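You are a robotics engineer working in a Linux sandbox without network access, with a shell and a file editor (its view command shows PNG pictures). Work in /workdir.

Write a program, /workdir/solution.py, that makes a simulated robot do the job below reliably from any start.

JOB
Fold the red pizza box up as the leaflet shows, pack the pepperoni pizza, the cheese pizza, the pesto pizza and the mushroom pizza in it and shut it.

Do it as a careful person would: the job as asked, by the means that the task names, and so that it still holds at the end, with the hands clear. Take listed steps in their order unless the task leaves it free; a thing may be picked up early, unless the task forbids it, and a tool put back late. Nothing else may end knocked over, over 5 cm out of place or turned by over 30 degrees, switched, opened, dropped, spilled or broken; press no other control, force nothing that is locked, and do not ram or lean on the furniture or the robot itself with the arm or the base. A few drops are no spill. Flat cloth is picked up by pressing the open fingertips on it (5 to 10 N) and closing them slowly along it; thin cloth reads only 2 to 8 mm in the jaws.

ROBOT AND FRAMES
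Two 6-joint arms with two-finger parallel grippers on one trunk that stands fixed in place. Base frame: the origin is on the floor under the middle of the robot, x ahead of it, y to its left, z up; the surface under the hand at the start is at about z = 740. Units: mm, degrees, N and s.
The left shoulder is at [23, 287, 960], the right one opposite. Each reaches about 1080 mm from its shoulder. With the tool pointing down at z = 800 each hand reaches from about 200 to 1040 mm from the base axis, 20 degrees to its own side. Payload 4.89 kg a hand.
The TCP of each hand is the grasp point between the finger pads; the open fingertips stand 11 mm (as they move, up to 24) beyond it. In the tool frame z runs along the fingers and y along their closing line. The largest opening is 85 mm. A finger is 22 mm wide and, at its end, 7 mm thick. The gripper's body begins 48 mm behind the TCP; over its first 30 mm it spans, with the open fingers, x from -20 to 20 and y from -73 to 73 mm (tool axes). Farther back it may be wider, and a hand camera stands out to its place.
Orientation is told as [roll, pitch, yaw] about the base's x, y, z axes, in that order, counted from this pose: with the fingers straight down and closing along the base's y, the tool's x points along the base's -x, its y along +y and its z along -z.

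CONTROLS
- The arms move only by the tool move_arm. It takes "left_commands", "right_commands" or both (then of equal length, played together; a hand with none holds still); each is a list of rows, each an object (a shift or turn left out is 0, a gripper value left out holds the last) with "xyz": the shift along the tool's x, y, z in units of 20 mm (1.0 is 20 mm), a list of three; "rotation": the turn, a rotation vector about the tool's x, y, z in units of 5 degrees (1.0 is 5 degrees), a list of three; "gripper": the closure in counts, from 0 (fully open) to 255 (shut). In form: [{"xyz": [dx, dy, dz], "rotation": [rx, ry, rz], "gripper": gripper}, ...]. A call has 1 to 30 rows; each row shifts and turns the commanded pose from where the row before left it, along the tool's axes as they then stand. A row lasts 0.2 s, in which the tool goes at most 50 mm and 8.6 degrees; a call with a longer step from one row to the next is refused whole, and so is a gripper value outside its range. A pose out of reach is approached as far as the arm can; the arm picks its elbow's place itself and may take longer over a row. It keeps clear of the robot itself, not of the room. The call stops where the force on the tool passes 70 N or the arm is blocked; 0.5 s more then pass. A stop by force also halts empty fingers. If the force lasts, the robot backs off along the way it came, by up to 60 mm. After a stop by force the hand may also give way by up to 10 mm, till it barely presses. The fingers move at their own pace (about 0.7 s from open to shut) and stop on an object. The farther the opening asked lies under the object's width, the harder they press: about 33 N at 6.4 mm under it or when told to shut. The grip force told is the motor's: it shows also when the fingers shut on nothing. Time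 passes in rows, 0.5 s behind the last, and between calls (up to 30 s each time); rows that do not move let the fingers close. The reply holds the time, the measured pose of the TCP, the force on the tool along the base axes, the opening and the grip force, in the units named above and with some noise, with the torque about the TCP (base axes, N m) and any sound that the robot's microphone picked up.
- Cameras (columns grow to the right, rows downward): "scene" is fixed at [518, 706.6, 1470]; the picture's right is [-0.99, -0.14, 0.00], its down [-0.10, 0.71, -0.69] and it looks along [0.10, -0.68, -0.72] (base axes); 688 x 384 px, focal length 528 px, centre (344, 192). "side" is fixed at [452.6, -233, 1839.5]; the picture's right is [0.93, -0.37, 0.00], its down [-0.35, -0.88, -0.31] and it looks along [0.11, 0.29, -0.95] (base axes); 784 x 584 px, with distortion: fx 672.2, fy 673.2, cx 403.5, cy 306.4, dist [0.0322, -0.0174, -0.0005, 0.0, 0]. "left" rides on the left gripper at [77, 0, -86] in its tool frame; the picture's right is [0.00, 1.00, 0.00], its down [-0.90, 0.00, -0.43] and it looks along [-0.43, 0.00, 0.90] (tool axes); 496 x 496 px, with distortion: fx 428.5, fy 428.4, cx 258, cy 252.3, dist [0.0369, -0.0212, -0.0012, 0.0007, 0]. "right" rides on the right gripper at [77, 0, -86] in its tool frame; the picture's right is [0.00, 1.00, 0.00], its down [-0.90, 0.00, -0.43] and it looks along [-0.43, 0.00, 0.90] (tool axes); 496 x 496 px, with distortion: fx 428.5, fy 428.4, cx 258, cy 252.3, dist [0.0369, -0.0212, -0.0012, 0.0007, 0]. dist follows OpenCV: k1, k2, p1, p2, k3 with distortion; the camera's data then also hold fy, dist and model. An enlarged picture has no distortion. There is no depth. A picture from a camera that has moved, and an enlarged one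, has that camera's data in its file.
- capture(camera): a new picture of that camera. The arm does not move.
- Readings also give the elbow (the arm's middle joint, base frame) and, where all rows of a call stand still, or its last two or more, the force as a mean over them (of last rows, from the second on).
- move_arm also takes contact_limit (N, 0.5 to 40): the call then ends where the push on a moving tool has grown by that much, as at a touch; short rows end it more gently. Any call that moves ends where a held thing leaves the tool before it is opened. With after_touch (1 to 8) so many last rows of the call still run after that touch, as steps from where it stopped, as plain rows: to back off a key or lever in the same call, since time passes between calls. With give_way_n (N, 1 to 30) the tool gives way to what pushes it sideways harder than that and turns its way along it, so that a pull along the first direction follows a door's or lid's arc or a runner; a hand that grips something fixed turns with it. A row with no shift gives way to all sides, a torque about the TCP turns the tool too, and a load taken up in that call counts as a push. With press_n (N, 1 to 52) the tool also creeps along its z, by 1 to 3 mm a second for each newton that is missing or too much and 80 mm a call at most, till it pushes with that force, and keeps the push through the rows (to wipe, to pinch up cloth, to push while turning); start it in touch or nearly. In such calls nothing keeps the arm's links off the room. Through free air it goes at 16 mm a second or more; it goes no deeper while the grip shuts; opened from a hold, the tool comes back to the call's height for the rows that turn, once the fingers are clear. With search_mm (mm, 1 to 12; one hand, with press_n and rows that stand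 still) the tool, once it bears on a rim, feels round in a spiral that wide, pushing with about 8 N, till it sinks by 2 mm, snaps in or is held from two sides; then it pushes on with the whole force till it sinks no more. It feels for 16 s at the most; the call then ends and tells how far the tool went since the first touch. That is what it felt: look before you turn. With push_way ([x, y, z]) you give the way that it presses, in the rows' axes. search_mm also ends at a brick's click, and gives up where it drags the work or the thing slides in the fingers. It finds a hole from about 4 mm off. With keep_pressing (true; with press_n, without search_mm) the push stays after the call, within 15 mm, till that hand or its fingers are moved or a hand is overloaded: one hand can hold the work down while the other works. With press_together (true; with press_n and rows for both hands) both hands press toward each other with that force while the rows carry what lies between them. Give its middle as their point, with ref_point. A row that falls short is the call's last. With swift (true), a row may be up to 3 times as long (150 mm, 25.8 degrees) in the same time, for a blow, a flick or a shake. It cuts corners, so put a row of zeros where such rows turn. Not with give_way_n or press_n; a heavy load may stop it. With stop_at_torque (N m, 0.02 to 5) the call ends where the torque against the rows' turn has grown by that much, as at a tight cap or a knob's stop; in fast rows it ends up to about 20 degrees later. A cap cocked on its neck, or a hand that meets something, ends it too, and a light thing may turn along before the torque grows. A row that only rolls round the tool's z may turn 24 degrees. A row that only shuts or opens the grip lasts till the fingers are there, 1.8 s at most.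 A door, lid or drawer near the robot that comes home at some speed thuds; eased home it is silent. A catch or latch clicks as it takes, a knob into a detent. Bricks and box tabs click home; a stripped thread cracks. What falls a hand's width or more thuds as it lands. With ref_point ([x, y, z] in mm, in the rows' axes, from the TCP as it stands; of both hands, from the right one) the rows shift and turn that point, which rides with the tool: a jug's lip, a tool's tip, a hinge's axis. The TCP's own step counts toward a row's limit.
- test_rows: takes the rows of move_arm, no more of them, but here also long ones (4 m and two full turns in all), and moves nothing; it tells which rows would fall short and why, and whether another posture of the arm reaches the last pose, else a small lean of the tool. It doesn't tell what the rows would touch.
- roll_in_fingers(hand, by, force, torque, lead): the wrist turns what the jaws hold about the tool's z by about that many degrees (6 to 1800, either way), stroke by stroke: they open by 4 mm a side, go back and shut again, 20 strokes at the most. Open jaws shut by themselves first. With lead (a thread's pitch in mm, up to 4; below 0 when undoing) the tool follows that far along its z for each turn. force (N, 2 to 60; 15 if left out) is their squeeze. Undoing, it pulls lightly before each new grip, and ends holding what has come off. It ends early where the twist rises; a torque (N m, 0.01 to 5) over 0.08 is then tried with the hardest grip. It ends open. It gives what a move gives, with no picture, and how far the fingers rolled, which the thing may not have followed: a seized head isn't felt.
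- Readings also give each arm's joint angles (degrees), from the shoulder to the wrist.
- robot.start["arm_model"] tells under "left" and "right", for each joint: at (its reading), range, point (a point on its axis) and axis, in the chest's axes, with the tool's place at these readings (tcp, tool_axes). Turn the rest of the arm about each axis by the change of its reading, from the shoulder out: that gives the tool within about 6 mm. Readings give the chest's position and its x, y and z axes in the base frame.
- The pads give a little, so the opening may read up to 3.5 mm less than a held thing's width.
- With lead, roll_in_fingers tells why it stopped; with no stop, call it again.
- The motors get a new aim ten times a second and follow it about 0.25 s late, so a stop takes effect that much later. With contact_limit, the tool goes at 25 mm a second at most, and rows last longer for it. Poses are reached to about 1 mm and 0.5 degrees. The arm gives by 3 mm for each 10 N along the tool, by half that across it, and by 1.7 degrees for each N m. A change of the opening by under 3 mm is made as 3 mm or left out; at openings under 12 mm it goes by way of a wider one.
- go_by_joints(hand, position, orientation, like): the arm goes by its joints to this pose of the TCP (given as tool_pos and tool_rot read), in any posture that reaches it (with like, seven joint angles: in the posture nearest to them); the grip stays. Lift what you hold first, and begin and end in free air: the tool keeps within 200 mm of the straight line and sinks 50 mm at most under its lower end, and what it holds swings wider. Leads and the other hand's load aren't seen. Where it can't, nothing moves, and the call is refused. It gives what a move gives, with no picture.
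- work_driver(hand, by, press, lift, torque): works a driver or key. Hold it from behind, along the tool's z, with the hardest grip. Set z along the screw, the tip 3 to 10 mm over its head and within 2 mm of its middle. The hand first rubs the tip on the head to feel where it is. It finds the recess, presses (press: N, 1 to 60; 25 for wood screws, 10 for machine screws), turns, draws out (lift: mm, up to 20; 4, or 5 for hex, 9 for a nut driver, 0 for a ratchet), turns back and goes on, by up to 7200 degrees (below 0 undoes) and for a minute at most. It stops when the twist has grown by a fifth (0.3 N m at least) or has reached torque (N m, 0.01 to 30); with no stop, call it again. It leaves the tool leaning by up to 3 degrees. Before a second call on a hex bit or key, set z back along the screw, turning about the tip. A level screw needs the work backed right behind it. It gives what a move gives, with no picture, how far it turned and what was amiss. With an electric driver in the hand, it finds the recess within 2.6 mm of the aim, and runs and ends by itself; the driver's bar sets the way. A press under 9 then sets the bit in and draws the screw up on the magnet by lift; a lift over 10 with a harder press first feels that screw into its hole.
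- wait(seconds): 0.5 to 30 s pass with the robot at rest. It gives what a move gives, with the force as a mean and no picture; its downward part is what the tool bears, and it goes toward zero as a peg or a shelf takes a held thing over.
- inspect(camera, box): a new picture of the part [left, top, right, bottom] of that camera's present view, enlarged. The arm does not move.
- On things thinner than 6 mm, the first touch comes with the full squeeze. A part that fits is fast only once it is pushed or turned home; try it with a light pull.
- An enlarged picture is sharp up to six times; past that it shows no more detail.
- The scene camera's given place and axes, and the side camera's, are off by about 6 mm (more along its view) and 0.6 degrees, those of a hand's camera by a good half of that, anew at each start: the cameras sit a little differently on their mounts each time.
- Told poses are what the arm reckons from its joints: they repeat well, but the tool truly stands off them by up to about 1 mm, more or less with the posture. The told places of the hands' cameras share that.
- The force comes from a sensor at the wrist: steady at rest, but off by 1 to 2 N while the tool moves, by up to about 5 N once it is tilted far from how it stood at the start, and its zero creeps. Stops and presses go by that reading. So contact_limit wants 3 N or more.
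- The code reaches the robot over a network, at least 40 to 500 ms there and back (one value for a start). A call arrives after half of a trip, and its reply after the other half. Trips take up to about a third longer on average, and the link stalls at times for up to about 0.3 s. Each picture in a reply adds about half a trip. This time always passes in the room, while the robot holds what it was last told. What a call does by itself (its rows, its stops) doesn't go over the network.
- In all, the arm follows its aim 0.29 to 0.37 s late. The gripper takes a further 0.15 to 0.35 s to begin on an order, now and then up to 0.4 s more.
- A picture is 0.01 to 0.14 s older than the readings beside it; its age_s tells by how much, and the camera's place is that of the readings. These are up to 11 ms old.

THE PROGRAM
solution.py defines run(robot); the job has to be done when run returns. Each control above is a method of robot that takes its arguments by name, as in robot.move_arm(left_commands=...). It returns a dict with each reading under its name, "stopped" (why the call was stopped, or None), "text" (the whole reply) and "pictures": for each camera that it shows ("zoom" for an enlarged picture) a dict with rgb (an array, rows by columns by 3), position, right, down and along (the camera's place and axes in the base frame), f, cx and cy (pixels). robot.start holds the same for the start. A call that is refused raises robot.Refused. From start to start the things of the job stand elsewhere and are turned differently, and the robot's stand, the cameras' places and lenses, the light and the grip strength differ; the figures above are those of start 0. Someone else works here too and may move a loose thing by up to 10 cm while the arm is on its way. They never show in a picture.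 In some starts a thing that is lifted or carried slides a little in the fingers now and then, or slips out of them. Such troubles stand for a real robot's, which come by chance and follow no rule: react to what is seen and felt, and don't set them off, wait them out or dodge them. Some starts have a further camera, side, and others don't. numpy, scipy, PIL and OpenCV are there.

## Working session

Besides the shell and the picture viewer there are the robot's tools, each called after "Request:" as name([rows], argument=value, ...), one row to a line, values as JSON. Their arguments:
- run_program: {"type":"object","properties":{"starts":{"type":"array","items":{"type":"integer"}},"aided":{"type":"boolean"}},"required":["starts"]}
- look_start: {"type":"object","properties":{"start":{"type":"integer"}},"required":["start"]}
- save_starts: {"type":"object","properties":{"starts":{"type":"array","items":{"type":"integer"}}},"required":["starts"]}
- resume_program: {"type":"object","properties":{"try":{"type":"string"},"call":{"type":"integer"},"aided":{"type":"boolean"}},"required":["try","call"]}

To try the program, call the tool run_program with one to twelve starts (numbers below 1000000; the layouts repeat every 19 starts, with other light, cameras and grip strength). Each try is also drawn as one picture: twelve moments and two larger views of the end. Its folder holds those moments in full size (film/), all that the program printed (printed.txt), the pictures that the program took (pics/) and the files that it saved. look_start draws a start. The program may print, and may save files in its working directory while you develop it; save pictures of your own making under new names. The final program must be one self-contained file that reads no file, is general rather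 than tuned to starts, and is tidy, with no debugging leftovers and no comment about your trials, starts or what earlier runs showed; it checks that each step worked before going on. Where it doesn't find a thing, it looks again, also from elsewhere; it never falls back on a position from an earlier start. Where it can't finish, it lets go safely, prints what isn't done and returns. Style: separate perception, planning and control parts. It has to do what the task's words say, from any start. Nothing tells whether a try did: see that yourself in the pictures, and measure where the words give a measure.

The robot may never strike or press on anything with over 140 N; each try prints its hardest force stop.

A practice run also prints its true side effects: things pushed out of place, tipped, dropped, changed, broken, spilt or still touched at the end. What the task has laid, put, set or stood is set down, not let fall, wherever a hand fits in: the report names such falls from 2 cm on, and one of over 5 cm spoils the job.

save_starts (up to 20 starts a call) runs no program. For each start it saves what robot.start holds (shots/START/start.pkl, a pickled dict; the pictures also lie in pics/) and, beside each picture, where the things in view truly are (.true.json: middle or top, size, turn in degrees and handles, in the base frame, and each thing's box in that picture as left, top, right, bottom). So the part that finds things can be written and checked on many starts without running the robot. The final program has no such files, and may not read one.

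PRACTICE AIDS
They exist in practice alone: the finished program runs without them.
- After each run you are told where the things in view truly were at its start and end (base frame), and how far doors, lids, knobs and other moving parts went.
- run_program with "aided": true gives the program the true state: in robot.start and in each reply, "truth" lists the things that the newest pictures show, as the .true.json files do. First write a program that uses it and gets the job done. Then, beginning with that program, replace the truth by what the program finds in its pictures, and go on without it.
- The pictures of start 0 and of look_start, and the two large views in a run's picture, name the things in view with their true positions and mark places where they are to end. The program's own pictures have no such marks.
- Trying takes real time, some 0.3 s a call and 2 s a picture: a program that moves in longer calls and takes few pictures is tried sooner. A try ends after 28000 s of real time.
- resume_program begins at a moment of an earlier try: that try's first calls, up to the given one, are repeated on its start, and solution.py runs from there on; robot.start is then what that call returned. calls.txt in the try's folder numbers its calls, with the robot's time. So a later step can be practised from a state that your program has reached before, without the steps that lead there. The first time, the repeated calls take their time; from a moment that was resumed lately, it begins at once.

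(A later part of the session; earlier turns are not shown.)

```bash
cd /workdir && cat src/10_geometry.py src/20_model.py
```

```text
"""Fold the red pizza box as its leaflet shows, pack the four pizzas in it and shut it.

One hand pins the card to the table while the other folds.  Creases spring back to
about 0.6 of the angle they were bent to, so panels that must stand by themselves are
bent well past square.  The lid's flap is left springy: tucked in, it holds the lid shut.

Parts: geometry, box model, perception, planning, control, the job.  Units: mm, degrees, N.
"""
import re
from collections import namedtuple
from itertools import takewhile

import cv2
import numpy as np
from scipy import ndimage
from scipy.spatial.transform import Rotation

# ======================================================================================
# Geometry
# ======================================================================================

HANDS = ("left", "right")
OWN_SIDE = {"left": 1, "right": -1}
X, Y, Z = np.eye(3)
DOWN = np.diag([-1.0, 1.0, -1.0])       # tool axes: fingers down, closing along y
SHUT = 0.0                              # opening that asks for fully shut fingers
FINGER_HALF = 11.0                      # half the width of a finger
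CAMERA_AT = np.array([77.0, 0.0, -86.0])
CAMERA_ALONG = np.array([-0.43, 0.0, 0.903])

# A waypoint of a hand; opening (mm) and step (mm a row) may be left out.
Pose = namedtuple("Pose", "pos rot opening step", defaults=(None, None))


class Trouble(Exception):
    """A step cannot be finished."""


def vec(*parts):
    return np.array(parts, float)


def cos_sin(angle):
    return np.cos(np.radians(angle)), np.sin(np.radians(angle))


def turn(axis, angle):
    return Rotation.from_rotvec(np.radians(angle) * np.asarray(axis, float)).as_matrix()


def wrap(angle):
    return (angle + 180.0) % 360.0 - 180.0


def sweep(start, end, step):
    """Values after start up to end, evenly spaced and at most step apart."""
    return np.linspace(start, end, max(1, int(np.ceil(abs(end - start) / step))) + 1)[1:]


def tip_reach(opening):
    """How far the fingertips stand beyond the TCP; the fingers swing on 57 mm links."""
    return 24.0 - 57.0 * (0.9945 - np.sqrt(1.0 - ((opening / 2.0 - 6.0) / 57.0) ** 2))


def fingertip(x=0.0, side=0, opening=SHUT):
    """A point of the fingertips in the tool frame; side picks the finger at +y or -y."""
    return vec(x, side * opening / 2.0, tip_reach(opening) if opening else 24.0)


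class Frame:
    """An upright frame on the table: the origin and a turn about z."""

    def __init__(self, origin, yaw):
        self.origin, self.yaw, self.axes = np.array(origin, float), float(yaw), turn(Z, yaw)

    def to_base(self, points):
        return self.origin + np.asarray(points, float) @ self.axes.T

    def to_local(self, points):
        return (np.asarray(points, float) - self.origin) @ self.axes

    def place(self, point, rot, tool_point=fingertip(), opening=None, step=None):
        """The pose that puts tool_point on point, with the tool's axes rot (in this frame)."""
        rot = self.axes @ rot
        return Pose(self.to_base(point) - rot @ tool_point, rot, opening, step)


def camera_pose(target, distance, yaw=0.0, tilt=0.0, opening=None):
    """The pose whose hand camera has target a little above the middle of its picture."""
    rot = turn(Z, yaw) @ turn(Y, tilt) @ DOWN
    sight = rot @ turn(Y, 9.0) @ CAMERA_ALONG
    return Pose(target - distance * sight - rot @ CAMERA_AT, rot, opening)


# ======================================================================================
# Box model: x to the right, y toward the lid, origin on the table under the box's floor
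# ======================================================================================

CARD = 2.6                  # thickness; the creases lie halfway through it
SKIN = CARD / 2.0
SIDE_X, SIDE_HEIGHT = 81.5, 41.0
EAR_Y = 83.3
WALL_Y, WALL_HEIGHT = 86.6, 40.9
LID_HALF, LID_LENGTH = 77.0, 163.0
WING_WIDTH, FLAP_WIDTH = 32.0, 32.0
INNER_WALL_Y = -79.4        # where the front wall's inner half stands once it is locked

# A panel turns up about its crease (a point on it) and reaches from there along way.
Panel = namedtuple("Panel", "parent crease way outline")


def _mirrored(half):
    return half + [(-x, y) for x, y in reversed(half)]


def _blank():
    lid, flap = WALL_Y + WALL_HEIGHT, WALL_Y + WALL_HEIGHT + LID_LENGTH
    panels = {
        "floor": Panel(None, (0, 0), (0, 1), _mirrored([(SIDE_X, -WALL_Y), (SIDE_X, WALL_Y)])),
        "front wall": Panel("floor", (0, -WALL_Y), (0, -1), _mirrored([(80, -WALL_Y), (80, -lid)])),
        "wall top": Panel("front wall", (0, -lid), (0, -1), _mirrored([(79, -lid), (79, -134.6)])),
        "inner wall": Panel("wall top", (0, -134.6), (0, -1), _mirrored(
            [(79, -134.6), (76, -173), (62, -173), (62, -176), (28, -176), (28, -173)])),
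        "back wall": Panel("floor", (0, WALL_Y), (0, 1), _mirrored([(80, WALL_Y), (80, lid)])),
        "lid": Panel("back wall", (0, lid), (0, 1), _mirrored([(LID_HALF, lid), (LID_HALF, flap)])),
        "flap": Panel("lid", (0, flap), (0, 1), _mirrored([(71.3, flap), (60, 322.5)])),
    }
    for hand in HANDS:
        s = -OWN_SIDE[hand]

        def add(name, parent, crease, way, outline):
            panels[hand + " " + name] = Panel(parent, (s * crease[0], crease[1]),
                                              (s * way[0], way[1]), [(s * x, y) for x, y in outline])

        add("side", "floor", (SIDE_X, 0), (1, 0),
            [(SIDE_X, -EAR_Y), (122, -EAR_Y), (122, EAR_Y), (SIDE_X, EAR_Y)])
        add("back ear", hand + " side", (0, EAR_Y), (0, 1),
            [(84.5, EAR_Y), (120, EAR_Y), (120, 111.8), (110, 131.8), (84.5, 131.8)])
        add("front ear", hand + " side", (0, -EAR_Y), (0, -1),
            [(84.5, -EAR_Y), (120, -EAR_Y), (120, -115.7), (110, -135.7), (84.5, -135.7)])
        add("wing", "lid", (LID_HALF, 0), (1, 0),
            [(LID_HALF, 134), (88, 139), (100, 152.5), (109, 170), (109, 270.7), (LID_HALF, 283.3)])
    return panels


PANELS = _blank()


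class Box:
    """Where the box stands and how far each crease is bent (0 is flat)."""

    def __init__(self, frame, bends=None):
        self.frame = frame
        self.bends = dict(bends or {})

    def changed(self, names, change):
        """A copy, moved by change[:3] (x, y, yaw) and bent by the rest at the named creases."""
        frame = Frame(self.frame.origin + [change[0], change[1], 0.0], self.frame.yaw + change[2])
        bent = {name: self.bends.get(name, 0.0) + by for name, by in zip(names, change[3:])}
        return Box(frame, {**self.bends, **bent})

    def placements(self):
        """For each panel the (rotation, shift) from the flat blank's mid-plane to the base."""
        placed = {None: (self.frame.axes, self.frame.to_base(SKIN * Z))}
        for name, panel in PANELS.items():
            rot, shift = placed[panel.parent]
            crease = vec(*panel.crease, 0)
            bend = turn(vec(panel.way[1], -panel.way[0], 0), self.bends.get(name, 0.0))
            placed[name] = (rot @ bend, shift + rot @ (crease - bend @ crease))
        return placed

    def outlines(self, height=0.0):
        """The corners of every panel in the base frame, this far above its mid-plane."""
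        placed = self.placements()
        return [vec(*[(x, y, height) for x, y in panel.outline]) @ placed[name][0].T + placed[name][1]
                for name, panel in PANELS.items()]
```

View /workdir/runs/067_start128/film.png

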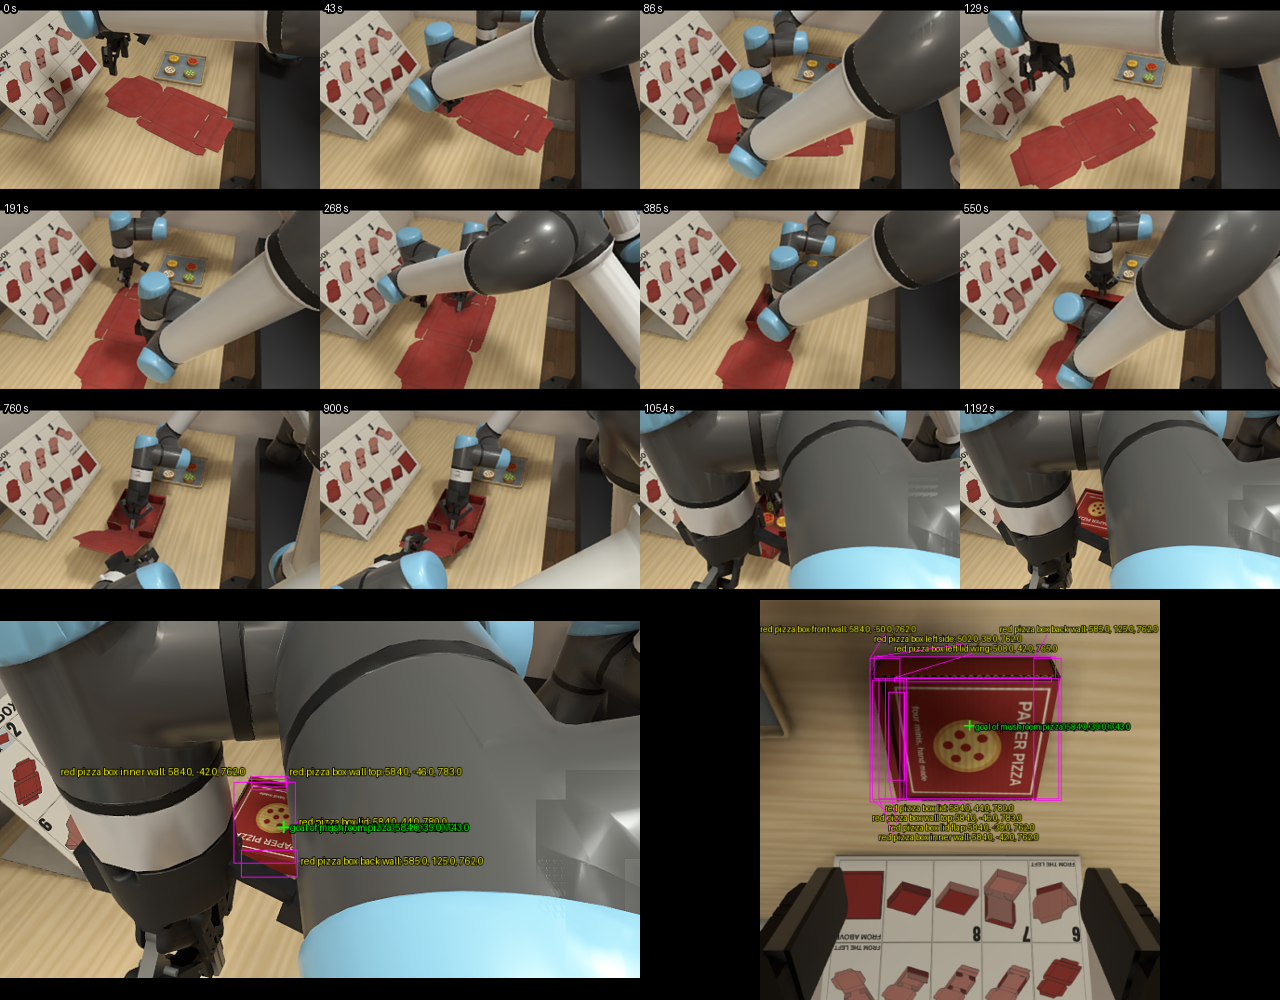

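```bash
cd /workdir && cat src/30_vision.py
```

```text
# ======================================================================================
# Perception
# ======================================================================================

WOOD = vec(1.15, 1.0, 0.76)     # the table's colour, by which each picture is balanced
EDGE_REDNESS = 0.15             # halfway between table and card
SEAT_SPREAD = vec(4, 4, 5, 0.4, 0.4, 0.4)       # how far off a hand's camera may be seated


class View:
    """A picture sorted by colour, and its camera; seat corrects the camera's given pose."""

    def __init__(self, picture, seat):
        self.camera, self.seat = picture, seat
        self.axes = np.column_stack([picture[key] for key in ("right", "down", "along")])
        rgb = cv2.GaussianBlur(picture["rgb"].astype(np.float32), (0, 0), 0.6) + 1.0
        self.shape = rgb.shape[:2]
        rows, columns = np.indices(self.shape)
        fingers = (rows - picture["cy"] > 0.13 * picture["f"]) & (abs(columns - picture["cx"]) > 0.31 * picture["f"])
        self.lit = ~fingers & (rgb.max(axis=2) > 50.0)
        self.glare = self.lit & (rgb[..., 1] > 235.0)
        clipped = np.clip((rgb[..., 0] - 220.0) / 25.0, 0.0, 1.0)
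        tint = rgb / rgb[..., 1:2]
        wooden = self.lit & (rgb[..., 0] < 250.0) & (np.abs(tint / WOOD - 1.0).max(axis=2) < 0.1)
        rgb /= np.median(tint[wooden], axis=0) if wooden.mean() > 0.05 else WOOD
        red, green, blue = rgb.transpose(2, 0, 1)
        self.light = green
        self.redness = (red - green) / (red + green)
        self.blueness = (blue - green) / (blue + green)
        # Where the red channel is at its limit the card is redder than it reads.
        self.card_tone = self.redness + 1.6 * clipped * np.maximum(self.redness - 0.04, 0.0)
        self.card = self.lit & (self.card_tone > 0.25) & (self.blueness > -0.02)
        self.wood = self.lit & ~self.glare & (np.abs(self.redness) < 0.055) & (np.abs(self.blueness) < 0.07)
        self.table = self.wood | self.glare
        self.tray = ~fingers & ~self.glare & (self.redness < -0.03) & (self.blueness > 0.1)

    def project(self, points, seat=None):
        """Pixels (column, row) of points in the base frame."""
        seat, camera = self.seat if seat is None else seat, self.camera
        local = (points - camera["position"]) @ self.axes - seat[:3]
        local = local @ Rotation.from_rotvec(seat[3:], degrees=True).as_matrix()
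        ray = np.clip(local[..., :2] / np.maximum(local[..., 2:], 1.0), -2.0, 2.0)
        u, v = ray[..., 0], ray[..., 1]
        k1, k2, p1, p2, k3 = camera.get("dist", [0.0] * 5)
        r2 = np.minimum(u * u + v * v, 1.0)
        gain = 1.0 + r2 * (k1 + r2 * (k2 + r2 * k3))
        u, v = (u * gain + 2 * p1 * u * v + p2 * (r2 + 2 * u * u),
                v * gain + 2 * p2 * u * v + p1 * (r2 + 2 * v * v))
        return np.stack([camera["cx"] + camera["f"] * u,
                         camera["cy"] + camera.get("fy", camera["f"]) * v], axis=-1) - 0.5

    def shows(self, kind, points):
        """Whether this kind of surface (card, wood, glare, table or tray) is seen at these points."""
        return sample(getattr(self, kind), self.project(points)) > 0.5

    def silhouette(self, box):
        mask = np.zeros(self.shape, np.uint8)
        for face in box.outlines(SKIN) + box.outlines(-SKIN):
            corners = np.linspace(face, np.roll(face, -1, axis=0), 4, endpoint=False, axis=1)
            pixels = self.project(corners.reshape(-1, 3))
            cv2.fillPoly(mask, [np.round(16 * pixels).astype(np.int32)], 1, shift=4)
        return mask.astype(bool)


def sample(image, pixels):
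    """The image's values at these (column, row) places; zero outside."""
    return ndimage.map_coordinates(image.astype(np.float32), [pixels[..., 1], pixels[..., 0]], order=1)


def _edge_marks():
    """Marks along every panel's edges: the panel's name, the mark and the edge's direction."""
    marks = []
    for name, panel in PANELS.items():
        corners = vec(*[(x, y, 0) for x, y in panel.outline])
        for start, end in zip(corners, np.roll(corners, -1, axis=0)):
            length = np.linalg.norm(end - start)
            way = (end - start) / length
            marks += [(name, start + along * way, way) for along in np.arange(4.0, length - 3.0, 5.0)]
    return [np.array(column) for column in zip(*marks)]


MARK_PANEL, MARK_POINT, MARK_WAY = _edge_marks()


def place_marks(box, panels, points):
    placed, result = box.placements(), np.zeros_like(points)
    for name in set(panels):
        result[panels == name] = points[panels == name] @ placed[name][0].T + placed[name][1]
    return result


Edges = namedtuple("Edges", "panels points normals seen")


def match_edges(view, box, reach):
    """Pairs the marks on the box's silhouette with the nearest edge between card and table."""
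    top, bottom, ahead = (view.project(place_marks(box, MARK_PANEL, MARK_POINT + shift))
                          for shift in (SKIN * Z, -SKIN * Z, SKIN * Z + MARK_WAY))
    normals = (ahead - top)[:, ::-1] * [1.0, -1.0]
    normals /= np.linalg.norm(normals, axis=1, keepdims=True) + 1e-9
    mask = view.silhouette(box)
    normals *= np.where(sample(mask, top + 4 * normals) > 0.5, -1.0, 1.0)[:, None]
    face = np.where(np.sum((top - bottom) * normals, axis=1) > 0, 1.0, -1.0)
    pixels = np.where(face[:, None] > 0, top, bottom)

    def along_normals(image, steps):
        return sample(image, pixels[:, None] + steps[None, :, None] * normals[:, None])

    on_rim = ((along_normals(mask, vec(2, 4, 6)).max(axis=1) < 0.5)
              & (along_normals(mask, vec(-2, -4)).min(axis=1) > 0.5))
    steps = np.arange(-reach - 4.0, reach + 4.1)
    excess = along_normals(view.card_tone, steps) - EDGE_REDNESS
    inner, outer = excess[:, 3:-4], excess[:, 4:-3]
    crossing = ((inner >= 0) & (outer < 0) & (along_normals(view.card, steps)[:, :-7] > 0.5)
                & (along_normals(view.table, steps)[:, 7:] > 0.5))
    offsets = np.where(crossing, steps[3:-4] + inner / np.maximum(inner - outer, 1e-6), np.inf)
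    nearest = offsets[np.arange(len(offsets)), np.abs(offsets).argmin(axis=1)]
    good = on_rim & np.isfinite(nearest)
    return Edges(MARK_PANEL[good], (MARK_POINT + SKIN * face[:, None] * Z)[good], normals[good],
                 pixels[good] + nearest[good, None] * normals[good])


def agreement(views, box):
    """By how many pixels the box covers more card than bare table."""
    masks = [view.silhouette(box) for view in views]
    return sum(int(view.card[mask].sum()) - int(view.table[mask].sum()) for view, mask in zip(views, masks))


def rough_fit(views, box, creases=(), loose=True):
    """Walks the named creases, and a loose box's place, to where it agrees best with the views."""
    units = np.diag([1.0, 1.0, 0.3] + [0.7] * len(creases))[0 if loose else 3:]
    best = agreement(views, box)
    for size in (24, 12, 6, 3):
        before = None
        while best != before:
            before = best
            for unit in [*units, *-units]:
                trial = box.changed(creases, size * unit)
                if (value := agreement(views, trial)) > best + 15 * size:
                    best, box = value, trial
    return box


# spread: the standard errors of x, y, yaw and the bends; support: matched marks in each view.
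Fit = namedtuple("Fit", "box seat spread support")


def fit_box(views, box, creases=(), loose=True, learn_seat=False):
    """Fits the named creases, a loose box's place and, if asked, the camera's seat to the views."""
    count = 3 + len(creases)
    prior = np.concatenate([vec(30, 30, 10) if loose else np.full(3, 0.01), np.full(len(creases), 15.0),
                            SEAT_SPREAD if learn_seat else []])

    def misses(values, edges):
        moved, seat = box.changed(creases, values[:count]), values[count:] if learn_seat else None
        return [np.sum((view.project(place_marks(moved, e.panels, e.points), seat) - e.seen)
                       * e.normals, axis=1) for view, e in zip(views, edges)]

    values = np.zeros(len(prior))
    for reach in (20, 14, 9, 6, 4, 3, 3):
        edges = [match_edges(view, box.changed(creases, values[:count]), reach) for view in views]
        miss = np.concatenate(misses(values, edges))
        slope = np.column_stack([(np.concatenate(misses(values + 0.05 * unit, edges)) - miss) / 0.05
                                 for unit in np.eye(len(prior))])
        step = np.zeros(len(prior))
        for scale in (reach / 2.0, reach / 3.0, reach / 4.0):
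            weight = 1.0 / (1.0 + ((miss + slope @ step) / scale) ** 2)
            firmness = (slope.T * weight) @ slope + np.diag(prior ** -2.0)
            step = -np.linalg.solve(firmness, (slope.T * weight) @ miss + values / prior ** 2)
        values += step
        if learn_seat:
            for view in views:
                view.seat = values[count:].copy()
    support = [int(np.sum(np.abs(miss) < 1.2)) for miss in misses(values, edges)]
    return Fit(box.changed(creases, values[:count]), views[0].seat,
               np.sqrt(np.diag(np.linalg.inv(firmness)))[:count], support)


class TableMap:
    """What the pictures show on the table's plane, on a grid in the base frame."""

    CELL = 4.0
    CORNER = vec(100, -720)
    SIZE = (270, 370)

    def __init__(self, views, height):
        self.height = height
        cells = np.stack(np.meshgrid(*map(np.arange, self.SIZE), indexing="ij"), axis=-1)
        points = self.point(cells)
        self.card, wood, glare, tray = (np.any([view.shows(kind, points) for view in views], axis=0)
                                        for kind in ("card", "wood", "glare", "tray"))
        self.table = wood | (glare & ~tray)

    def point(self, cells):
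        flat = self.CORNER + self.CELL * np.asarray(cells, float)
        return np.concatenate([flat, np.full(flat.shape[:-1] + (1,), self.height)], axis=-1)

    def cells(self, points):
        return (points[..., :2] - self.CORNER) / self.CELL

    def footprint(self, box):
        mask = np.zeros(self.SIZE, np.uint8)
        for face in box.outlines():
            cv2.fillPoly(mask, [np.round(self.cells(face)[:, ::-1]).astype(np.int32)], 1)
        return mask.astype(bool)

    def find_blank(self):
        """The flat blank that best explains the red cells, and the share of it that is seen."""
        evidence = self.card.astype(np.float32) - self.table
        half, best = 88, (-np.inf, None)
        padded = np.pad(evidence, half)
        for yaw in np.arange(-180.0, 180.0, 3.0):
            shape = self.footprint(Box(Frame(self.point((half, half)), yaw)))[:2 * half + 1, :2 * half + 1]
            pattern = 2.0 * shape - ndimage.maximum_filter(shape, 9)
            _, score, _, (column, row) = cv2.minMaxLoc(
                cv2.matchTemplate(padded, pattern.astype(np.float32), cv2.TM_CCORR))
            if score > best[0]:
                best = (score, Box(Frame(self.point((row, column)), yaw)))
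        return best[1], self.card[self.footprint(best[1])].mean()

    def room(self, box):
        """A function that tells how far points are from all that is neither bare table nor this box."""
        free = self.table | ndimage.binary_dilation(self.footprint(box), iterations=2)
        free = ndimage.binary_opening(free | ~ndimage.binary_opening(~free), iterations=2)
        distance = self.CELL * (ndimage.distance_transform_edt(free) - ndimage.distance_transform_edt(~free))
        return lambda points: ndimage.map_coordinates(distance, self.cells(points).T, order=1)


PIZZA_WIDTH, PIZZA_HEIGHT = 52.0, 16.0
TRAY_FLOOR = 5.0
CRUST = vec(0.06, -0.11)        # redness and blueness

# glow: the log of how much lighter than the crust it is; slack: the worst match that counts.
Topping = namedtuple("Topping", "colour glow slack")
TOPPINGS = {"pepperoni": Topping(vec(0.36, -0.07), -0.3, 0.075),
            "cheese": Topping(vec(0.03, -0.33), 0.45, 0.06),
            "pesto": Topping(vec(-0.16, -0.18), 0.15, 0.06),
            "mushroom": Topping(vec(-0.03, 0.055), 0.55, 0.024)}


def find_pizzas(view, middle, span):
    """The middles of the pizzas' tops that are seen within span of middle, on its level."""
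    offsets = np.arange(-span, span + 1.0)
    points = middle + np.stack(np.meshgrid(offsets, offsets, [0.0], indexing="ij"), axis=-1)[:, :, 0]
    pixels = view.project(points)
    colour = np.dstack([sample(view.redness, pixels), sample(view.blueness, pixels)])
    colour[sample(view.lit, pixels) < 0.5] = (-0.1, 0.25)
    shade = np.log(sample(view.light, pixels) + 1.0)
    radius = np.hypot(*np.mgrid[-26:27, -26:27])

    def mean(image, inner, outer):
        ring = ((radius >= inner) & (radius <= outer)).astype(np.float32)
        return cv2.filter2D(image, -1, ring / ring.sum())

    crust, border = (22.5, 25.0), (17.5, 20.5)
    no_crust = mean(((colour - CRUST) ** 2).sum(axis=2), *crust)
    glow, inside = mean(shade, *border) - mean(shade, *crust), mean(colour, 0.0, 20.0)
    found = {}
    for name, topping in TOPPINGS.items():
        cost = (no_crust + mean(((colour - topping.colour) ** 2).sum(axis=2), *border)
                + 3.0 * ((inside - topping.colour) ** 2).sum(axis=2) + 0.1 * (glow - topping.glow) ** 2)
        best = np.unravel_index(cost.argmin(), cost.shape)
        if cost[best] < topping.slack:
            found[name] = points[best]
    return found


def on_tray(view, top):
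    ring = vec(*[(36 * c, 36 * s, -PIZZA_HEIGHT) for c, s in map(cos_sin, range(0, 360, 10))])
    return view.shows("tray", top + ring).mean() > 0.33
```

```bash
cd /workdir && cat src/40_planning.py
```

```text
# ======================================================================================
# Planning: where to look
# ======================================================================================

SHOULDERS = {hand: vec(60, 420 * OWN_SIDE[hand], 960) for hand in HANDS}
PARKED = {"left": Pose(vec(480, 450, 1100), DOWN), "right": Pose(vec(480, -330, 1100), DOWN)}
WRIST_BEHIND, WRIST_REACH = 265.0, 875.0

# Spots on the table (x, y) for the left and the right camera; each round looks elsewhere.
SURVEYS = (((500, 200), (500, -250)), ((480, 460), (600, 20)), ((650, 60), (680, -380)), ((420, 380), (400, -120)))

# Views that tell a camera's seat: the spot along the blank, distance, yaw and tilt.
SEAT_VIEWS = ((-40, 330, -75, 5), (180, 330, -75, 20), (70, 460, 0, 15),
              (180, 330, 75, 5), (-40, 330, 75, 20), (70, 380, 0, -10))


def wrist_span(hand, pose):
    return pose.pos - WRIST_BEHIND * pose.rot[:, 2] - SHOULDERS[hand]


def within_reach(hand, pose):
    """The pose, drawn back level toward the shoulder where it is too far from it."""
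    span = wrist_span(hand, pose)
    allowed = np.sqrt(WRIST_REACH ** 2 - span[2] ** 2)
    excess = max(0.0, 1.0 - allowed / np.linalg.norm(span[:2]))
    return pose._replace(pos=pose.pos - excess * span * [1, 1, 0])


def lifted(hand, pose, height):
    """The pose taken straight up to at least this height."""
    return within_reach(hand, Pose(vec(*pose.pos[:2], max(pose.pos[2], height)), pose.rot))


def view_from(hand, target, distance, yaw=0.0, tilt=15.0, opening=85.0):
    return within_reach(hand, camera_pose(target, distance, yaw, tilt, opening))


# ======================================================================================
# Planning: sliding the flat blank to where both hands can work on it
# ======================================================================================

# Two shut grippers cage the blank by inner corners on its opposite flanks (+1 right, -1 left):
# the notch between back ear and wing, or the nook between front ear and inner wall.
# entry leads from the finger's spot in the corner to where it is set down on the table.
Corner = namedtuple("Corner", "spot entry")
NOTCH = {s: Corner((s * 106.0, 138.8, -1.6), (s * 20.0, 10.0, 0.0)) for s in (1, -1)}
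NOOK = {s: Corner((s * 91.0, -142.6, -1.6), (s * 12.0, -12.0, 0.0)) for s in (1, -1)}
Cage = namedtuple("Cage", "left right spin")
CAGES = [Cage(left[s], right[-s], spin) for left, right in ((NOTCH, NOOK), (NOOK, NOTCH), (NOTCH, NOTCH))
         for s in (1, -1) for spin in (0.0, 180.0)]
Slide = namedtuple("Slide", "cage route whole")


def cage_pose(frame, hand, cage, out=0.0, up=0.0):
    """A hand in the cage (out = 0) or clear of it (out = 1)."""
    spot, entry = getattr(cage, hand)
    return frame.place(vec(*spot) + out * vec(*entry) + up * Z, turn(Z, cage.spin) @ DOWN, opening=SHUT)


def stretch(cage, frame):
    return max(np.linalg.norm(wrist_span(hand, cage_pose(frame, hand, cage))) for hand in HANDS)


def cage_suits(room, cage, frame, out=0.0):
    """Whether the hands are side by side, within reach and over bare table."""
    left, right = (cage_pose(frame, hand, cage, out).pos for hand in HANDS)
    return (left[1] - right[1] > 130.0 and abs(wrap(frame.yaw + cage.spin)) < 125.0
            and stretch(cage, frame) < WRIST_REACH + 15.0 and room(vec(left, right)).min() > 2.0 + 12.0 * out)


def crowding(room, frame, wanted):
    lack = np.maximum(wanted - room(frame.to_base(MARK_POINT[::3])), 0.0)
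    return lack.max() ** 2 + np.mean(lack ** 2)


def slide_route(start, goal, detour):
    middle = vec(0, 70, 0)
    first, last = start.to_base(middle), goal.to_base(middle)
    frames = []
    for part in sweep(0.0, 1.0, 1.0 / 20):
        yaw = (1.0 - part) * wrap(start.yaw)
        at = first + part * (last - first) + np.sin(np.pi * part) * detour
        frames.append(Frame(at - turn(Z, yaw) @ middle, yaw))
    return frames


def plan_slide(room, start, cages):
    """Takes the blank, clear of other things, as far toward lying with its lid to the left as one cage can."""
    wish = vec(590.0, 40.0, start.origin[2])
    places = [Frame(wish + [x, y, 0], 0.0) for x in range(-20, 31, 10) for y in range(-20, 141, 10)]
    goal = min(places, key=lambda frame: crowding(room, frame, 55.0) + np.linalg.norm(frame.origin - wish))
    cages = [cage for cage in cages if cage_suits(room, cage, start, 1.0)]
    best = (np.inf, None)
    for detour in [vec(x, y, 0) for x in range(-80, 81, 20) for y in range(-80, 141, 20)]:
        route = slide_route(start, goal, detour)
        bother = np.linalg.norm(detour) + sum(crowding(room, frame, 35.0) for frame in route)
        for cage in cages if bother < best[0] else []:
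            leg = list(takewhile(lambda frame: cage_suits(room, cage, frame), route))
            cost = bother + 200.0 * (len(route) - len(leg)) + 0.1 * max(stretch(cage, f) for f in [start] + leg)
            if leg and cost < best[0]:
                best = (cost, Slide(cage, leg, len(leg) == len(route)))
    return best[1]


# ======================================================================================
# Planning: the folds, in the box's frame
# ======================================================================================

def leaning(hand, lean):
    """Tool axes with the camera on the hand's own side and the body leaning out to it."""
    return turn(X, -lean * OWN_SIDE[hand]) @ turn(Z, -90 * OWN_SIDE[hand]) @ DOWN


def pin_pose(frame, hand, y, height):
    """The shut fingers leaning over the spot on the floor that they pin down."""
    return frame.place((0, y + OWN_SIDE[hand] * 0.65 * max(height - 10, 0), height),
                       leaning(hand, 35), fingertip(FINGER_HALF), SHUT)


class EdgeLift:
    """Lifts a flat panel by pushing a finger against its edge and leaning it in under.

    edge is where the finger pushes and outward that edge's normal; the edge lies length
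    along way from the crease that is to bend.
    """

    def __init__(self, frame, edge, outward, rot, way, length):
        self.frame, self.edge, self.outward, self.rot = frame, vec(*edge, 0), vec(*outward, 0), rot
        self.way, self.length = vec(*way, 0), length
        self.corner = fingertip() - FINGER_HALF * (rot.T @ self.outward)

    def _swing(self, angle):
        c, s = cos_sin(angle)
        return (c - 1.0) * self.way + s * Z

    def beside(self, gap, height):
        return self.frame.place(self.edge + gap * self.outward + height * Z, self.rot, self.corner, SHUT)

    def raised(self, angle):
        edge = self.edge + self.length * self._swing(angle)
        lean = turn(np.cross(Z, self.outward), np.clip(1.8 * (edge[2] - 1.0), 0.0, 35.0))
        return self.frame.place(edge, lean @ self.rot, self.corner - Z, SHUT, 4.0)

    def left_off(self, angle):
        """The finger drawn straight out from the raised edge."""
        pose = self.raised(angle)
        return pose._replace(pos=pose.pos + 14.0 * self.push_back(angle))

    def push_back(self, angle):
        """The way in which the edge pushes back on the finger."""
        return self.frame.axes @ (self.outward + (self.outward @ self.way) * self._swing(angle))

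    def gap(self, corner):
        """How far outside the flat edge the finger's corner stands."""
        return (self.frame.to_local(corner) - self.edge) @ self.outward


def side_lift(frame, s):
    return EdgeLift(frame, (s * (SIDE_X + SIDE_HEIGHT), -10), (s, 0), DOWN, (s, 0), SIDE_HEIGHT)


def front_lift(frame):
    return EdgeLift(frame, (0, -173), (0, -1), leaning("right", 0), (0, -1), 173 - WALL_Y)


def back_lift(frame):
    return EdgeLift(frame, (-LID_HALF - WING_WIDTH, WALL_Y + 95), (-1, 0), DOWN, (0, 1), 95.0)


def side_pose(frame, s, angle, y=45.0, up=0.0):
    """The finger behind the side (s: +1 right, -1 left) that is bent by angle."""
    c, sine = cos_sin(angle)
    if angle <= 90:
        x, z = SIDE_HEIGHT * c + SKIN * sine, max(SIDE_HEIGHT * sine - 17, 1.0)
    else:
        x, z = 33 * c + SKIN * sine, SKIN + 33 * sine - SKIN * c
    return frame.place((s * (SIDE_X + x), y, z + up), DOWN, fingertip(s * FINGER_HALF), SHUT)


def ear_pose(frame, s, end, angle, height=14.0):
    """The finger behind the ear (end: +1 back, -1 front) that is bent by angle."""
    c, sine = cos_sin(angle)
    along, behind = vec(-s * sine, end * c, 0), vec(s * c, end * sine, 0)
    bulk = max(FINGER_HALF * abs(c) + 5.8 * abs(sine), 7 * abs(c) + 12.7 * abs(sine))
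    at = vec(s * SIDE_X, end * EAR_Y, height) + (30 if end > 0 else 33) * along + (SKIN + bulk) * behind
    return frame.place(at, DOWN, opening=SHUT)


def front_pose(frame, y, z, step=6.0):
    return frame.place((0, y, z), leaning("right", 0), fingertip(-FINGER_HALF), SHUT, step)


def front_roll_path(frame):
    """Stands the raised front wall up, then rolls its top and its inner half over the ears.

    Breaking the top's crease pushes the ears in, so the wall is let back once to free them.
    """
    top = SKIN + WALL_HEIGHT

    def stand(angles):
        return [front_pose(frame, -WALL_Y - SKIN - 86.5 * c, min(86.5 * s - 10, 75))
                for c, s in map(cos_sin, angles)]

    def tip_over(angles):
        return [front_pose(frame, -WALL_Y + 38 * s - SKIN * c, top + 38 * c + SKIN * s, 4.0)
                for c, s in map(cos_sin, angles)]

    hang = [front_pose(frame, INNER_WALL_Y + 2 * FINGER_HALF + 26 * c + SKIN * s, top - 26 * s + SKIN * c, 2.0)
            for c, s in map(cos_sin, range(0, 76, 15))]
    return (stand(range(20, 91, 10)) + tip_over((15, 30, 45, 60, 75, 45, 15)) + stand((90, 80, 80, 80, 90))
            + tip_over(range(15, 91, 15)) + hang)


def wall_pinch_pose(frame, y, z, opening, tilt=0.0, asked=None, step=None):
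    """The open gripper astride the front wall, given by the tip of its outer finger."""
    return frame.place((0, y, z), turn(X, tilt) @ DOWN, fingertip(0, -1, opening),
                       opening if asked is None else asked, step)


def wall_gather_path(frame):
    """With one finger behind the front wall, the other sweeps the inner half down to it."""
    path = []
    for angle, radius in ((10, 27), (20, 27), (30, 28), (40, 30), (50, 32), (60, 34), (65, 36)):
        c, s = cos_sin(angle)
        tilt = max(0.0, 25.0 * (1.0 - angle / 60.0))
        y, z = INNER_WALL_Y + radius * c + SKIN * s, SKIN + WALL_HEIGHT - radius * s + SKIN * c
        opening = (y + 88.0) / cos_sin(tilt)[0]
        path.append(wall_pinch_pose(frame, -88, z - opening * cos_sin(tilt)[1], opening, tilt))
    return path


def lid_carry_pose(frame, radius, angle):
    """The leaning finger under the lid, which stands out straight from the back wall."""
    c, s = cos_sin(angle)
    return frame.place((0, WALL_Y + SKIN + radius * c, radius * s), leaning("left", 45),
                       fingertip(-FINGER_HALF), SHUT)


def lid_axes(slope):
    """The ways along the lid, and out of its inner face, when it stands at this slope."""
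    c, s = cos_sin(slope)
    return vec(0, c, s), vec(0, -s, c)


def lid_crease(slope):
    """The middle of the lid's crease; it rides on the back wall, which stops upright."""
    return vec(0, WALL_Y, SKIN) + WALL_HEIGHT * lid_axes(min(slope, 90.0))[0]


def wing_pose(frame, s, slope, at, roll, opening, tool_point=None, tilt=0.0):
    """The gripper reaching down along the lid at the crease of a wing.

    at: outward from the crease, out of the lid's face, and up the lid.
    roll: the angle of the closing line from the outward way.
    """
    along, face = lid_axes(slope)
    c, sine = cos_sin(roll)
    closing = c * s * X + sine * face
    rot = turn(X, -tilt) @ np.column_stack([np.cross(closing, along), -closing, -along])
    point = lid_crease(slope) + (LID_HALF + at[0]) * s * X + at[1] * face + at[2] * along
    return frame.place(point, rot, fingertip(0, 0, opening) if tool_point is None else tool_point, opening)


def wing_pinch_pose(frame, s, slope, angle, opening=3.0, up=126.0, radius=24.0):
    """The fingers on both faces of a wing that is bent by angle."""
    c, sine = cos_sin(angle)
    pose = wing_pose(frame, s, slope, (radius * c, radius * sine, up), 90 + angle, opening)
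    return pose._replace(opening=SHUT) if opening <= 3.0 else pose


WING_STRADDLE = 19.0    # how far in from the wing's crease the lower finger backs the lid


def wing_straddle_pose(frame, s, slope, out, height, roll, opening, up=128.0):
    """The open gripper astride lid and wing, given by the corner of its lower finger."""
    return wing_pose(frame, s, slope, (out, height, up), roll, opening,
                     fingertip(s * FINGER_HALF, 1, opening), tilt=8.0)


def wing_squeeze_path(frame, s, slope):
    """With one finger under the lid, the other's corner sweeps the wing over by its face."""
    path = []
    for c, sine in map(cos_sin, (50, 65, 80, 95, 110, 125, 135)):
        across = vec(26 * c + SKIN * sine + WING_STRADDLE, 26 * sine - SKIN * c + SKIN)
        roll = min(90.0, np.degrees(np.arctan2(across[1], across[0])))
        path += [wing_straddle_pose(frame, s, slope, -WING_STRADDLE, -SKIN, roll, np.linalg.norm(across))] * 3
    return path


def flap_pinch_pose(frame, slope, angle, opening=3.0, radius=9.0, raised=0.0):
    """The fingers on both faces of the flap that is bent by angle; the lid dips meanwhile."""
    slope = slope - 8.0 * angle / 90.0 + raised
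    along, face = lid_axes(slope)
    c, s = cos_sin(angle)
    way, closing = c * along + s * face, c * face - s * along
    pose = frame.place(lid_crease(slope) + LID_LENGTH * along + radius * way,
                       np.column_stack([np.cross(closing, way), -closing, -way]),
                       fingertip(0, 0, opening), opening)
    return pose._replace(opening=SHUT) if opening <= 3.0 else pose


def lid_push_pose(frame, slope, up, off=SKIN):
    """The leaning finger on the lid's outer face, this far up from the lid's crease."""
    along, face = lid_axes(slope)
    rot = leaning("left", 45)
    corner = FINGER_HALF * np.clip(5.0 * (rot.T @ face)[0], -1.0, 1.0)
    return frame.place(lid_crease(slope) + up * along - off * face, rot, fingertip(corner), SHUT)


def back_stop_pose(frame, y, z):
    return frame.place((0, y, z), leaning("left", 20), fingertip(-FINGER_HALF), SHUT)


def front_hold_pose(frame, y, z):
    return frame.place((0, y, z), leaning("right", 18), opening=SHUT)


def lid_press_pose(frame, gap, up, opening, tilt=8.0, off=0.0):
    """The open gripper's rear finger on the lid, which stands gap degrees short of level."""
    along, face = lid_axes(180.0 - gap)
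    return frame.place(lid_crease(90.0) + up * along - (SKIN + off) * face, turn(X, tilt) @ DOWN,
                       fingertip(0, 1, opening), opening)


def flap_tuck_pose(frame, gap, angle, inward=0.0, opening=50.0, radius=18.0):
    """The front finger bends the flap in to angle while the rear one keeps the lid down."""
    along, face = lid_axes(180.0 - gap)
    c, s = cos_sin(angle)
    out, below = radius * c + SKIN * s, radius * s - SKIN * c
    tilt = np.degrees(np.arcsin((below + SKIN) / opening)) - gap
    return frame.place(lid_crease(90.0) + (LID_LENGTH + out) * along + below * face + inward * Y,
                       turn(X, tilt) @ DOWN, fingertip(0, -1, opening), opening)


# ======================================================================================
# Planning: the pizzas
# ======================================================================================

PLACES = {"pepperoni": (31, 33), "cheese": (-31, 33), "pesto": (31, -29), "mushroom": (-31, -29)}
PIZZA_SEARCH = ((0, -360), (0, -40), (-200, -480), (200, -480), (-200, -150), (200, -150), (0, 380))
PICK_OPENING, HOLD_OPENING, FREE_OPENING = 68.0, 48.0, 64.0
LOW, HIGH = 35.0, 56.0  # heights at which a pizza is carried over other pizzas and over the box's wall
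GRIP_DEPTH = 13.0       # how far below a pizza's top the fingertips reach


def pizza_pose(top, yaw, above=0.0, opening=None, step=None):
    """The fingers round a pizza whose top's middle is this far above top."""
    return Pose(top + (above - GRIP_DEPTH + tip_reach(PIZZA_WIDTH)) * Z, turn(Z, yaw) @ DOWN, opening, step)


def plan_grip(is_free, top, liked, failed):
    """The yaw near liked, and away from those that failed, at which both fingers find room."""
    patch = vec(*[(x, y, -PIZZA_HEIGHT) for x in range(-14, 15, 4) for y in range(30, 45, 2)])

    def cost(yaw):
        room = min(is_free(top + patch @ turn(Z, yaw + side).T).mean() for side in (0, 180))
        return abs(yaw - liked) / 1500.0 + 0.2 * sum(abs(wrap(2 * (yaw - other))) < 50 for other in failed) - room

    return min(liked + np.arange(-90.0, 90.0, 10.0), key=cost)


def carry_path(frame, top, yaw, place, inside):
    """Takes a pizza to above its place, high only where it has to clear the front wall."""
    def at(point, bottom, turned):
        return pizza_pose(vec(*point[:2], frame.origin[2] + PIZZA_HEIGHT), turned, bottom, step=25.0)

    placed = frame.yaw + 45.0
    gate = frame.to_base((frame.to_local(place)[0], -140, 0))
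    if frame.to_local(top)[1] > -140:
        height = LOW if inside else HIGH
        return [at(top, height, yaw), at(place, height, placed)]
    return [at(top, LOW, yaw), at(gate, LOW, placed), at(gate, HIGH, placed), at(place, HIGH, placed)]
```

```bash
cd /workdir && cat src/50_control.py
```

```text
# ======================================================================================
# Control
# ======================================================================================

# mm a newton: away from the shoulder, across that, and up.
COMPLIANCE = vec((0.40, 0.0, 0.12), (0.0, 0.35, 0.0), (0.12, 0.0, 0.58))
ROW_SHIFT, ROW_TURN = 20.0, 5.0         # the units of a row
CREEP = 1.5             # mm a row at which a finger meets or rubs hard things without a knock


class Arms:
    """Moves the hands through poses in the base frame and keeps the newest readings."""

    def __init__(self, robot):
        self.robot = robot
        self.reading = robot.start
        self.clicks = 0
        self.aim = {hand: self.pose(hand) for hand in HANDS}
        self.unloaded = {hand: np.zeros(3) for hand in HANDS}
        self.loads = {}         # the force that each pressing hand is to bear

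    def pose(self, hand):
        rot = Rotation.from_euler("xyz", self.reading[hand + "_tool_rot"], degrees=True)
        return Pose(vec(*self.reading[hand + "_tool_pos"]), rot.as_matrix() @ DOWN)

    def point(self, hand, tool_point):
        pose = self.pose(hand)
        return pose.pos + pose.rot @ tool_point

    def force(self, hand):
        """The force on the tool, counted from the last zero_force."""
        raw = self.reading.get(hand + "_mean force", self.reading[hand + "_force"])
        return vec(*raw) - self.unloaded[hand]

    def zero_force(self, hand):
        self.unloaded[hand] = self.unloaded[hand] + self.force(hand)

    def opening(self, hand):
        return self.reading[hand + "_grip_width"]

    def wait(self, seconds):
        self.reading = self.robot.wait(seconds=seconds)

    def picture(self, camera):
        return self.robot.capture(camera=camera)["pictures"][camera]

    def move(self, hand, path, **options):
        self.move_together({hand: path}, **options)

    def move_together(self, paths, **options):
        stopped = self._run(paths, **options)
        if stopped:
            raise Trouble("the arm was stopped (%s)" % stopped)

    def touch(self, hand, pose, limit=3.0, step=CREEP):
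        """Moves from rest toward pose until the hand meets something; tells whether it did."""
        self.anchor(hand)
        return self._run({hand: [pose]}, step=step, settle=0, contact_limit=limit) is not None

    def nudge(self, hand, shift, step=6.0, **options):
        aim = self.aim[hand]
        self.move(hand, [Pose(aim.pos + shift, aim.rot, step=step)], **options)

    def grip(self, hand, opening):
        self.move(hand, [self.aim[hand]._replace(opening=opening)], settle=5)

    def give(self, hand, force):
        """How far the arm gives to a force on the tool."""
        out = (self.aim[hand].pos - SHOULDERS[hand]) * [1, 1, 0]
        axes = np.column_stack([out, np.cross(Z, out)]) / np.linalg.norm(out)
        axes = np.column_stack([axes, Z])
        return axes @ COMPLIANCE @ axes.T @ force

    def against(self, hand, pose, force):
        """The aim at which the hand stands at pose while this force acts on it."""
        return pose._replace(pos=pose.pos - self.give(hand, force))

    def bear(self, hand, force):
        """Loads a hand that is in touch until this force acts on it, and keeps it pressing."""
        for _ in range(4):
            missing = force - self.force(hand)
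            if np.linalg.norm(missing) < 2.5:
                break
            self.nudge(hand, -self.give(hand, missing), step=4.0, settle=4)
        self.move(hand, [], settle=4, press_n=float(force[2]), keep_pressing=True,
                  push_way=(self.aim[hand].rot.T @ -Z).tolist())
        self.loads[hand] = force

    def unload(self, hand):
        """Takes the load off a pressing hand and lifts it clear."""
        self.loads.pop(hand, None)
        self.nudge(hand, self.give(hand, self.force(hand)) + 10.0 * Z)
        self.anchor(hand)

    def anchor(self, hand):
        """Counts further moves from where the hand is read to stand."""
        self.aim[hand] = Pose(self.pose(hand).pos, self.aim[hand].rot)

    def _run(self, paths, step=40.0, settle=2, knocks=(), **options):
        """Runs each hand through its poses.  Returns why it stopped early, or None.

        Slow work that a knock has stopped is taken up again at a crawl, once for each place.
        """
        todo = self._fill_in(paths, step)
        for hand, poses in todo.items():
            poses += [poses[-1] if poses else self.aim[hand]] * settle
        count = len(poses)
        done = 0
        while done < count:
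            rows = {hand + "_commands": self._rows(hand, poses[done:done + 30])
                    for hand, poses in todo.items()}
            self.reading = self.robot.move_arm(**rows, **options)
            text, stopped = self.reading["text"], self.reading["stopped"]
            self.clicks += sum(line.count("click") for line in text.split("\n") if "heard" in line)
            if not stopped and "out of reach" not in text:
                done += 30
                continue
            if stopped and "as much as was asked" in stopped:
                for hand in todo:
                    self.anchor(hand)
                return stopped
            self.aim.update({hand: self.pose(hand) for hand in todo})
            if not (row := re.search(r"stopped in row (\d+)", stopped or "")):
                return stopped or "out of reach"
            done += int(row.group(1))
            if "left the tool" in stopped:
                continue
            rest = {hand: poses[max(done - 3, 0):] for hand, poses in todo.items()}
            pace = max(np.linalg.norm(poses[0].pos - poses[:2][-1].pos) for poses in rest.values())
            place = np.concatenate([poses[0].pos for poses in rest.values()])
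            if options or pace > 8.0 or len(knocks) == 3 or any(np.abs(place - at).max() < 5.0 for at in knocks):
                return stopped
            for hand in set(self.loads) - set(todo):
                self.bear(hand, self.loads[hand])
            return self._run(rest, 1.0, 0, (*knocks, place))
        return None

    def _fill_in(self, paths, step):
        """Cuts paths of equal length into poses one row apart, keeping the hands in step."""
        poses = {hand: [] for hand in paths}
        starts = [self.aim[hand] for hand in paths]
        for goals in zip(*paths.values()):
            legs = [(goal.pos - start.pos, Rotation.from_matrix(start.rot.T @ goal.rot).as_rotvec())
                    for start, goal in zip(starts, goals)]
            count = max(max(np.linalg.norm(shift) / (goal.step or step), np.degrees(np.linalg.norm(swing)) / 7.0)
                        for goal, (shift, swing) in zip(goals, legs))
            for hand, start, goal, (shift, swing) in zip(paths, starts, goals, legs):
                poses[hand] += [Pose(start.pos + part * shift,
                                     start.rot @ Rotation.from_rotvec(part * swing).as_matrix(), goal.opening)
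                                for part in sweep(0.0, 1.0, 1.0 / max(count, 1.0))]
            starts = goals
        return poses

    def _rows(self, hand, poses):
        """Rounded rows; each makes up for the rounding of the one before."""
        rows = []
        for pose in poses:
            last = self.aim[hand]
            shift = last.rot.T @ (pose.pos - last.pos)
            swing = Rotation.from_matrix(last.rot.T @ pose.rot).as_rotvec(degrees=True)
            xyz = np.round(shift * min(1.0, 49.0 / max(np.linalg.norm(shift), 1e-9)) / ROW_SHIFT, 2)
            rotation = np.round(swing * min(1.0, 8.5 / max(np.linalg.norm(swing), 1e-9)) / ROW_TURN, 2)
            rows.append({"xyz": xyz.tolist(), "rotation": rotation.tolist()})
            if pose.opening is not None:
                rows[-1]["gripper"] = int(np.clip(round((85.0 - pose.opening) * 3.0), 0, 255))
            self.aim[hand] = Pose(last.pos + last.rot @ xyz * ROW_SHIFT,
                                  last.rot @ Rotation.from_rotvec(rotation * ROW_TURN, degrees=True).as_matrix())
        return rows
```

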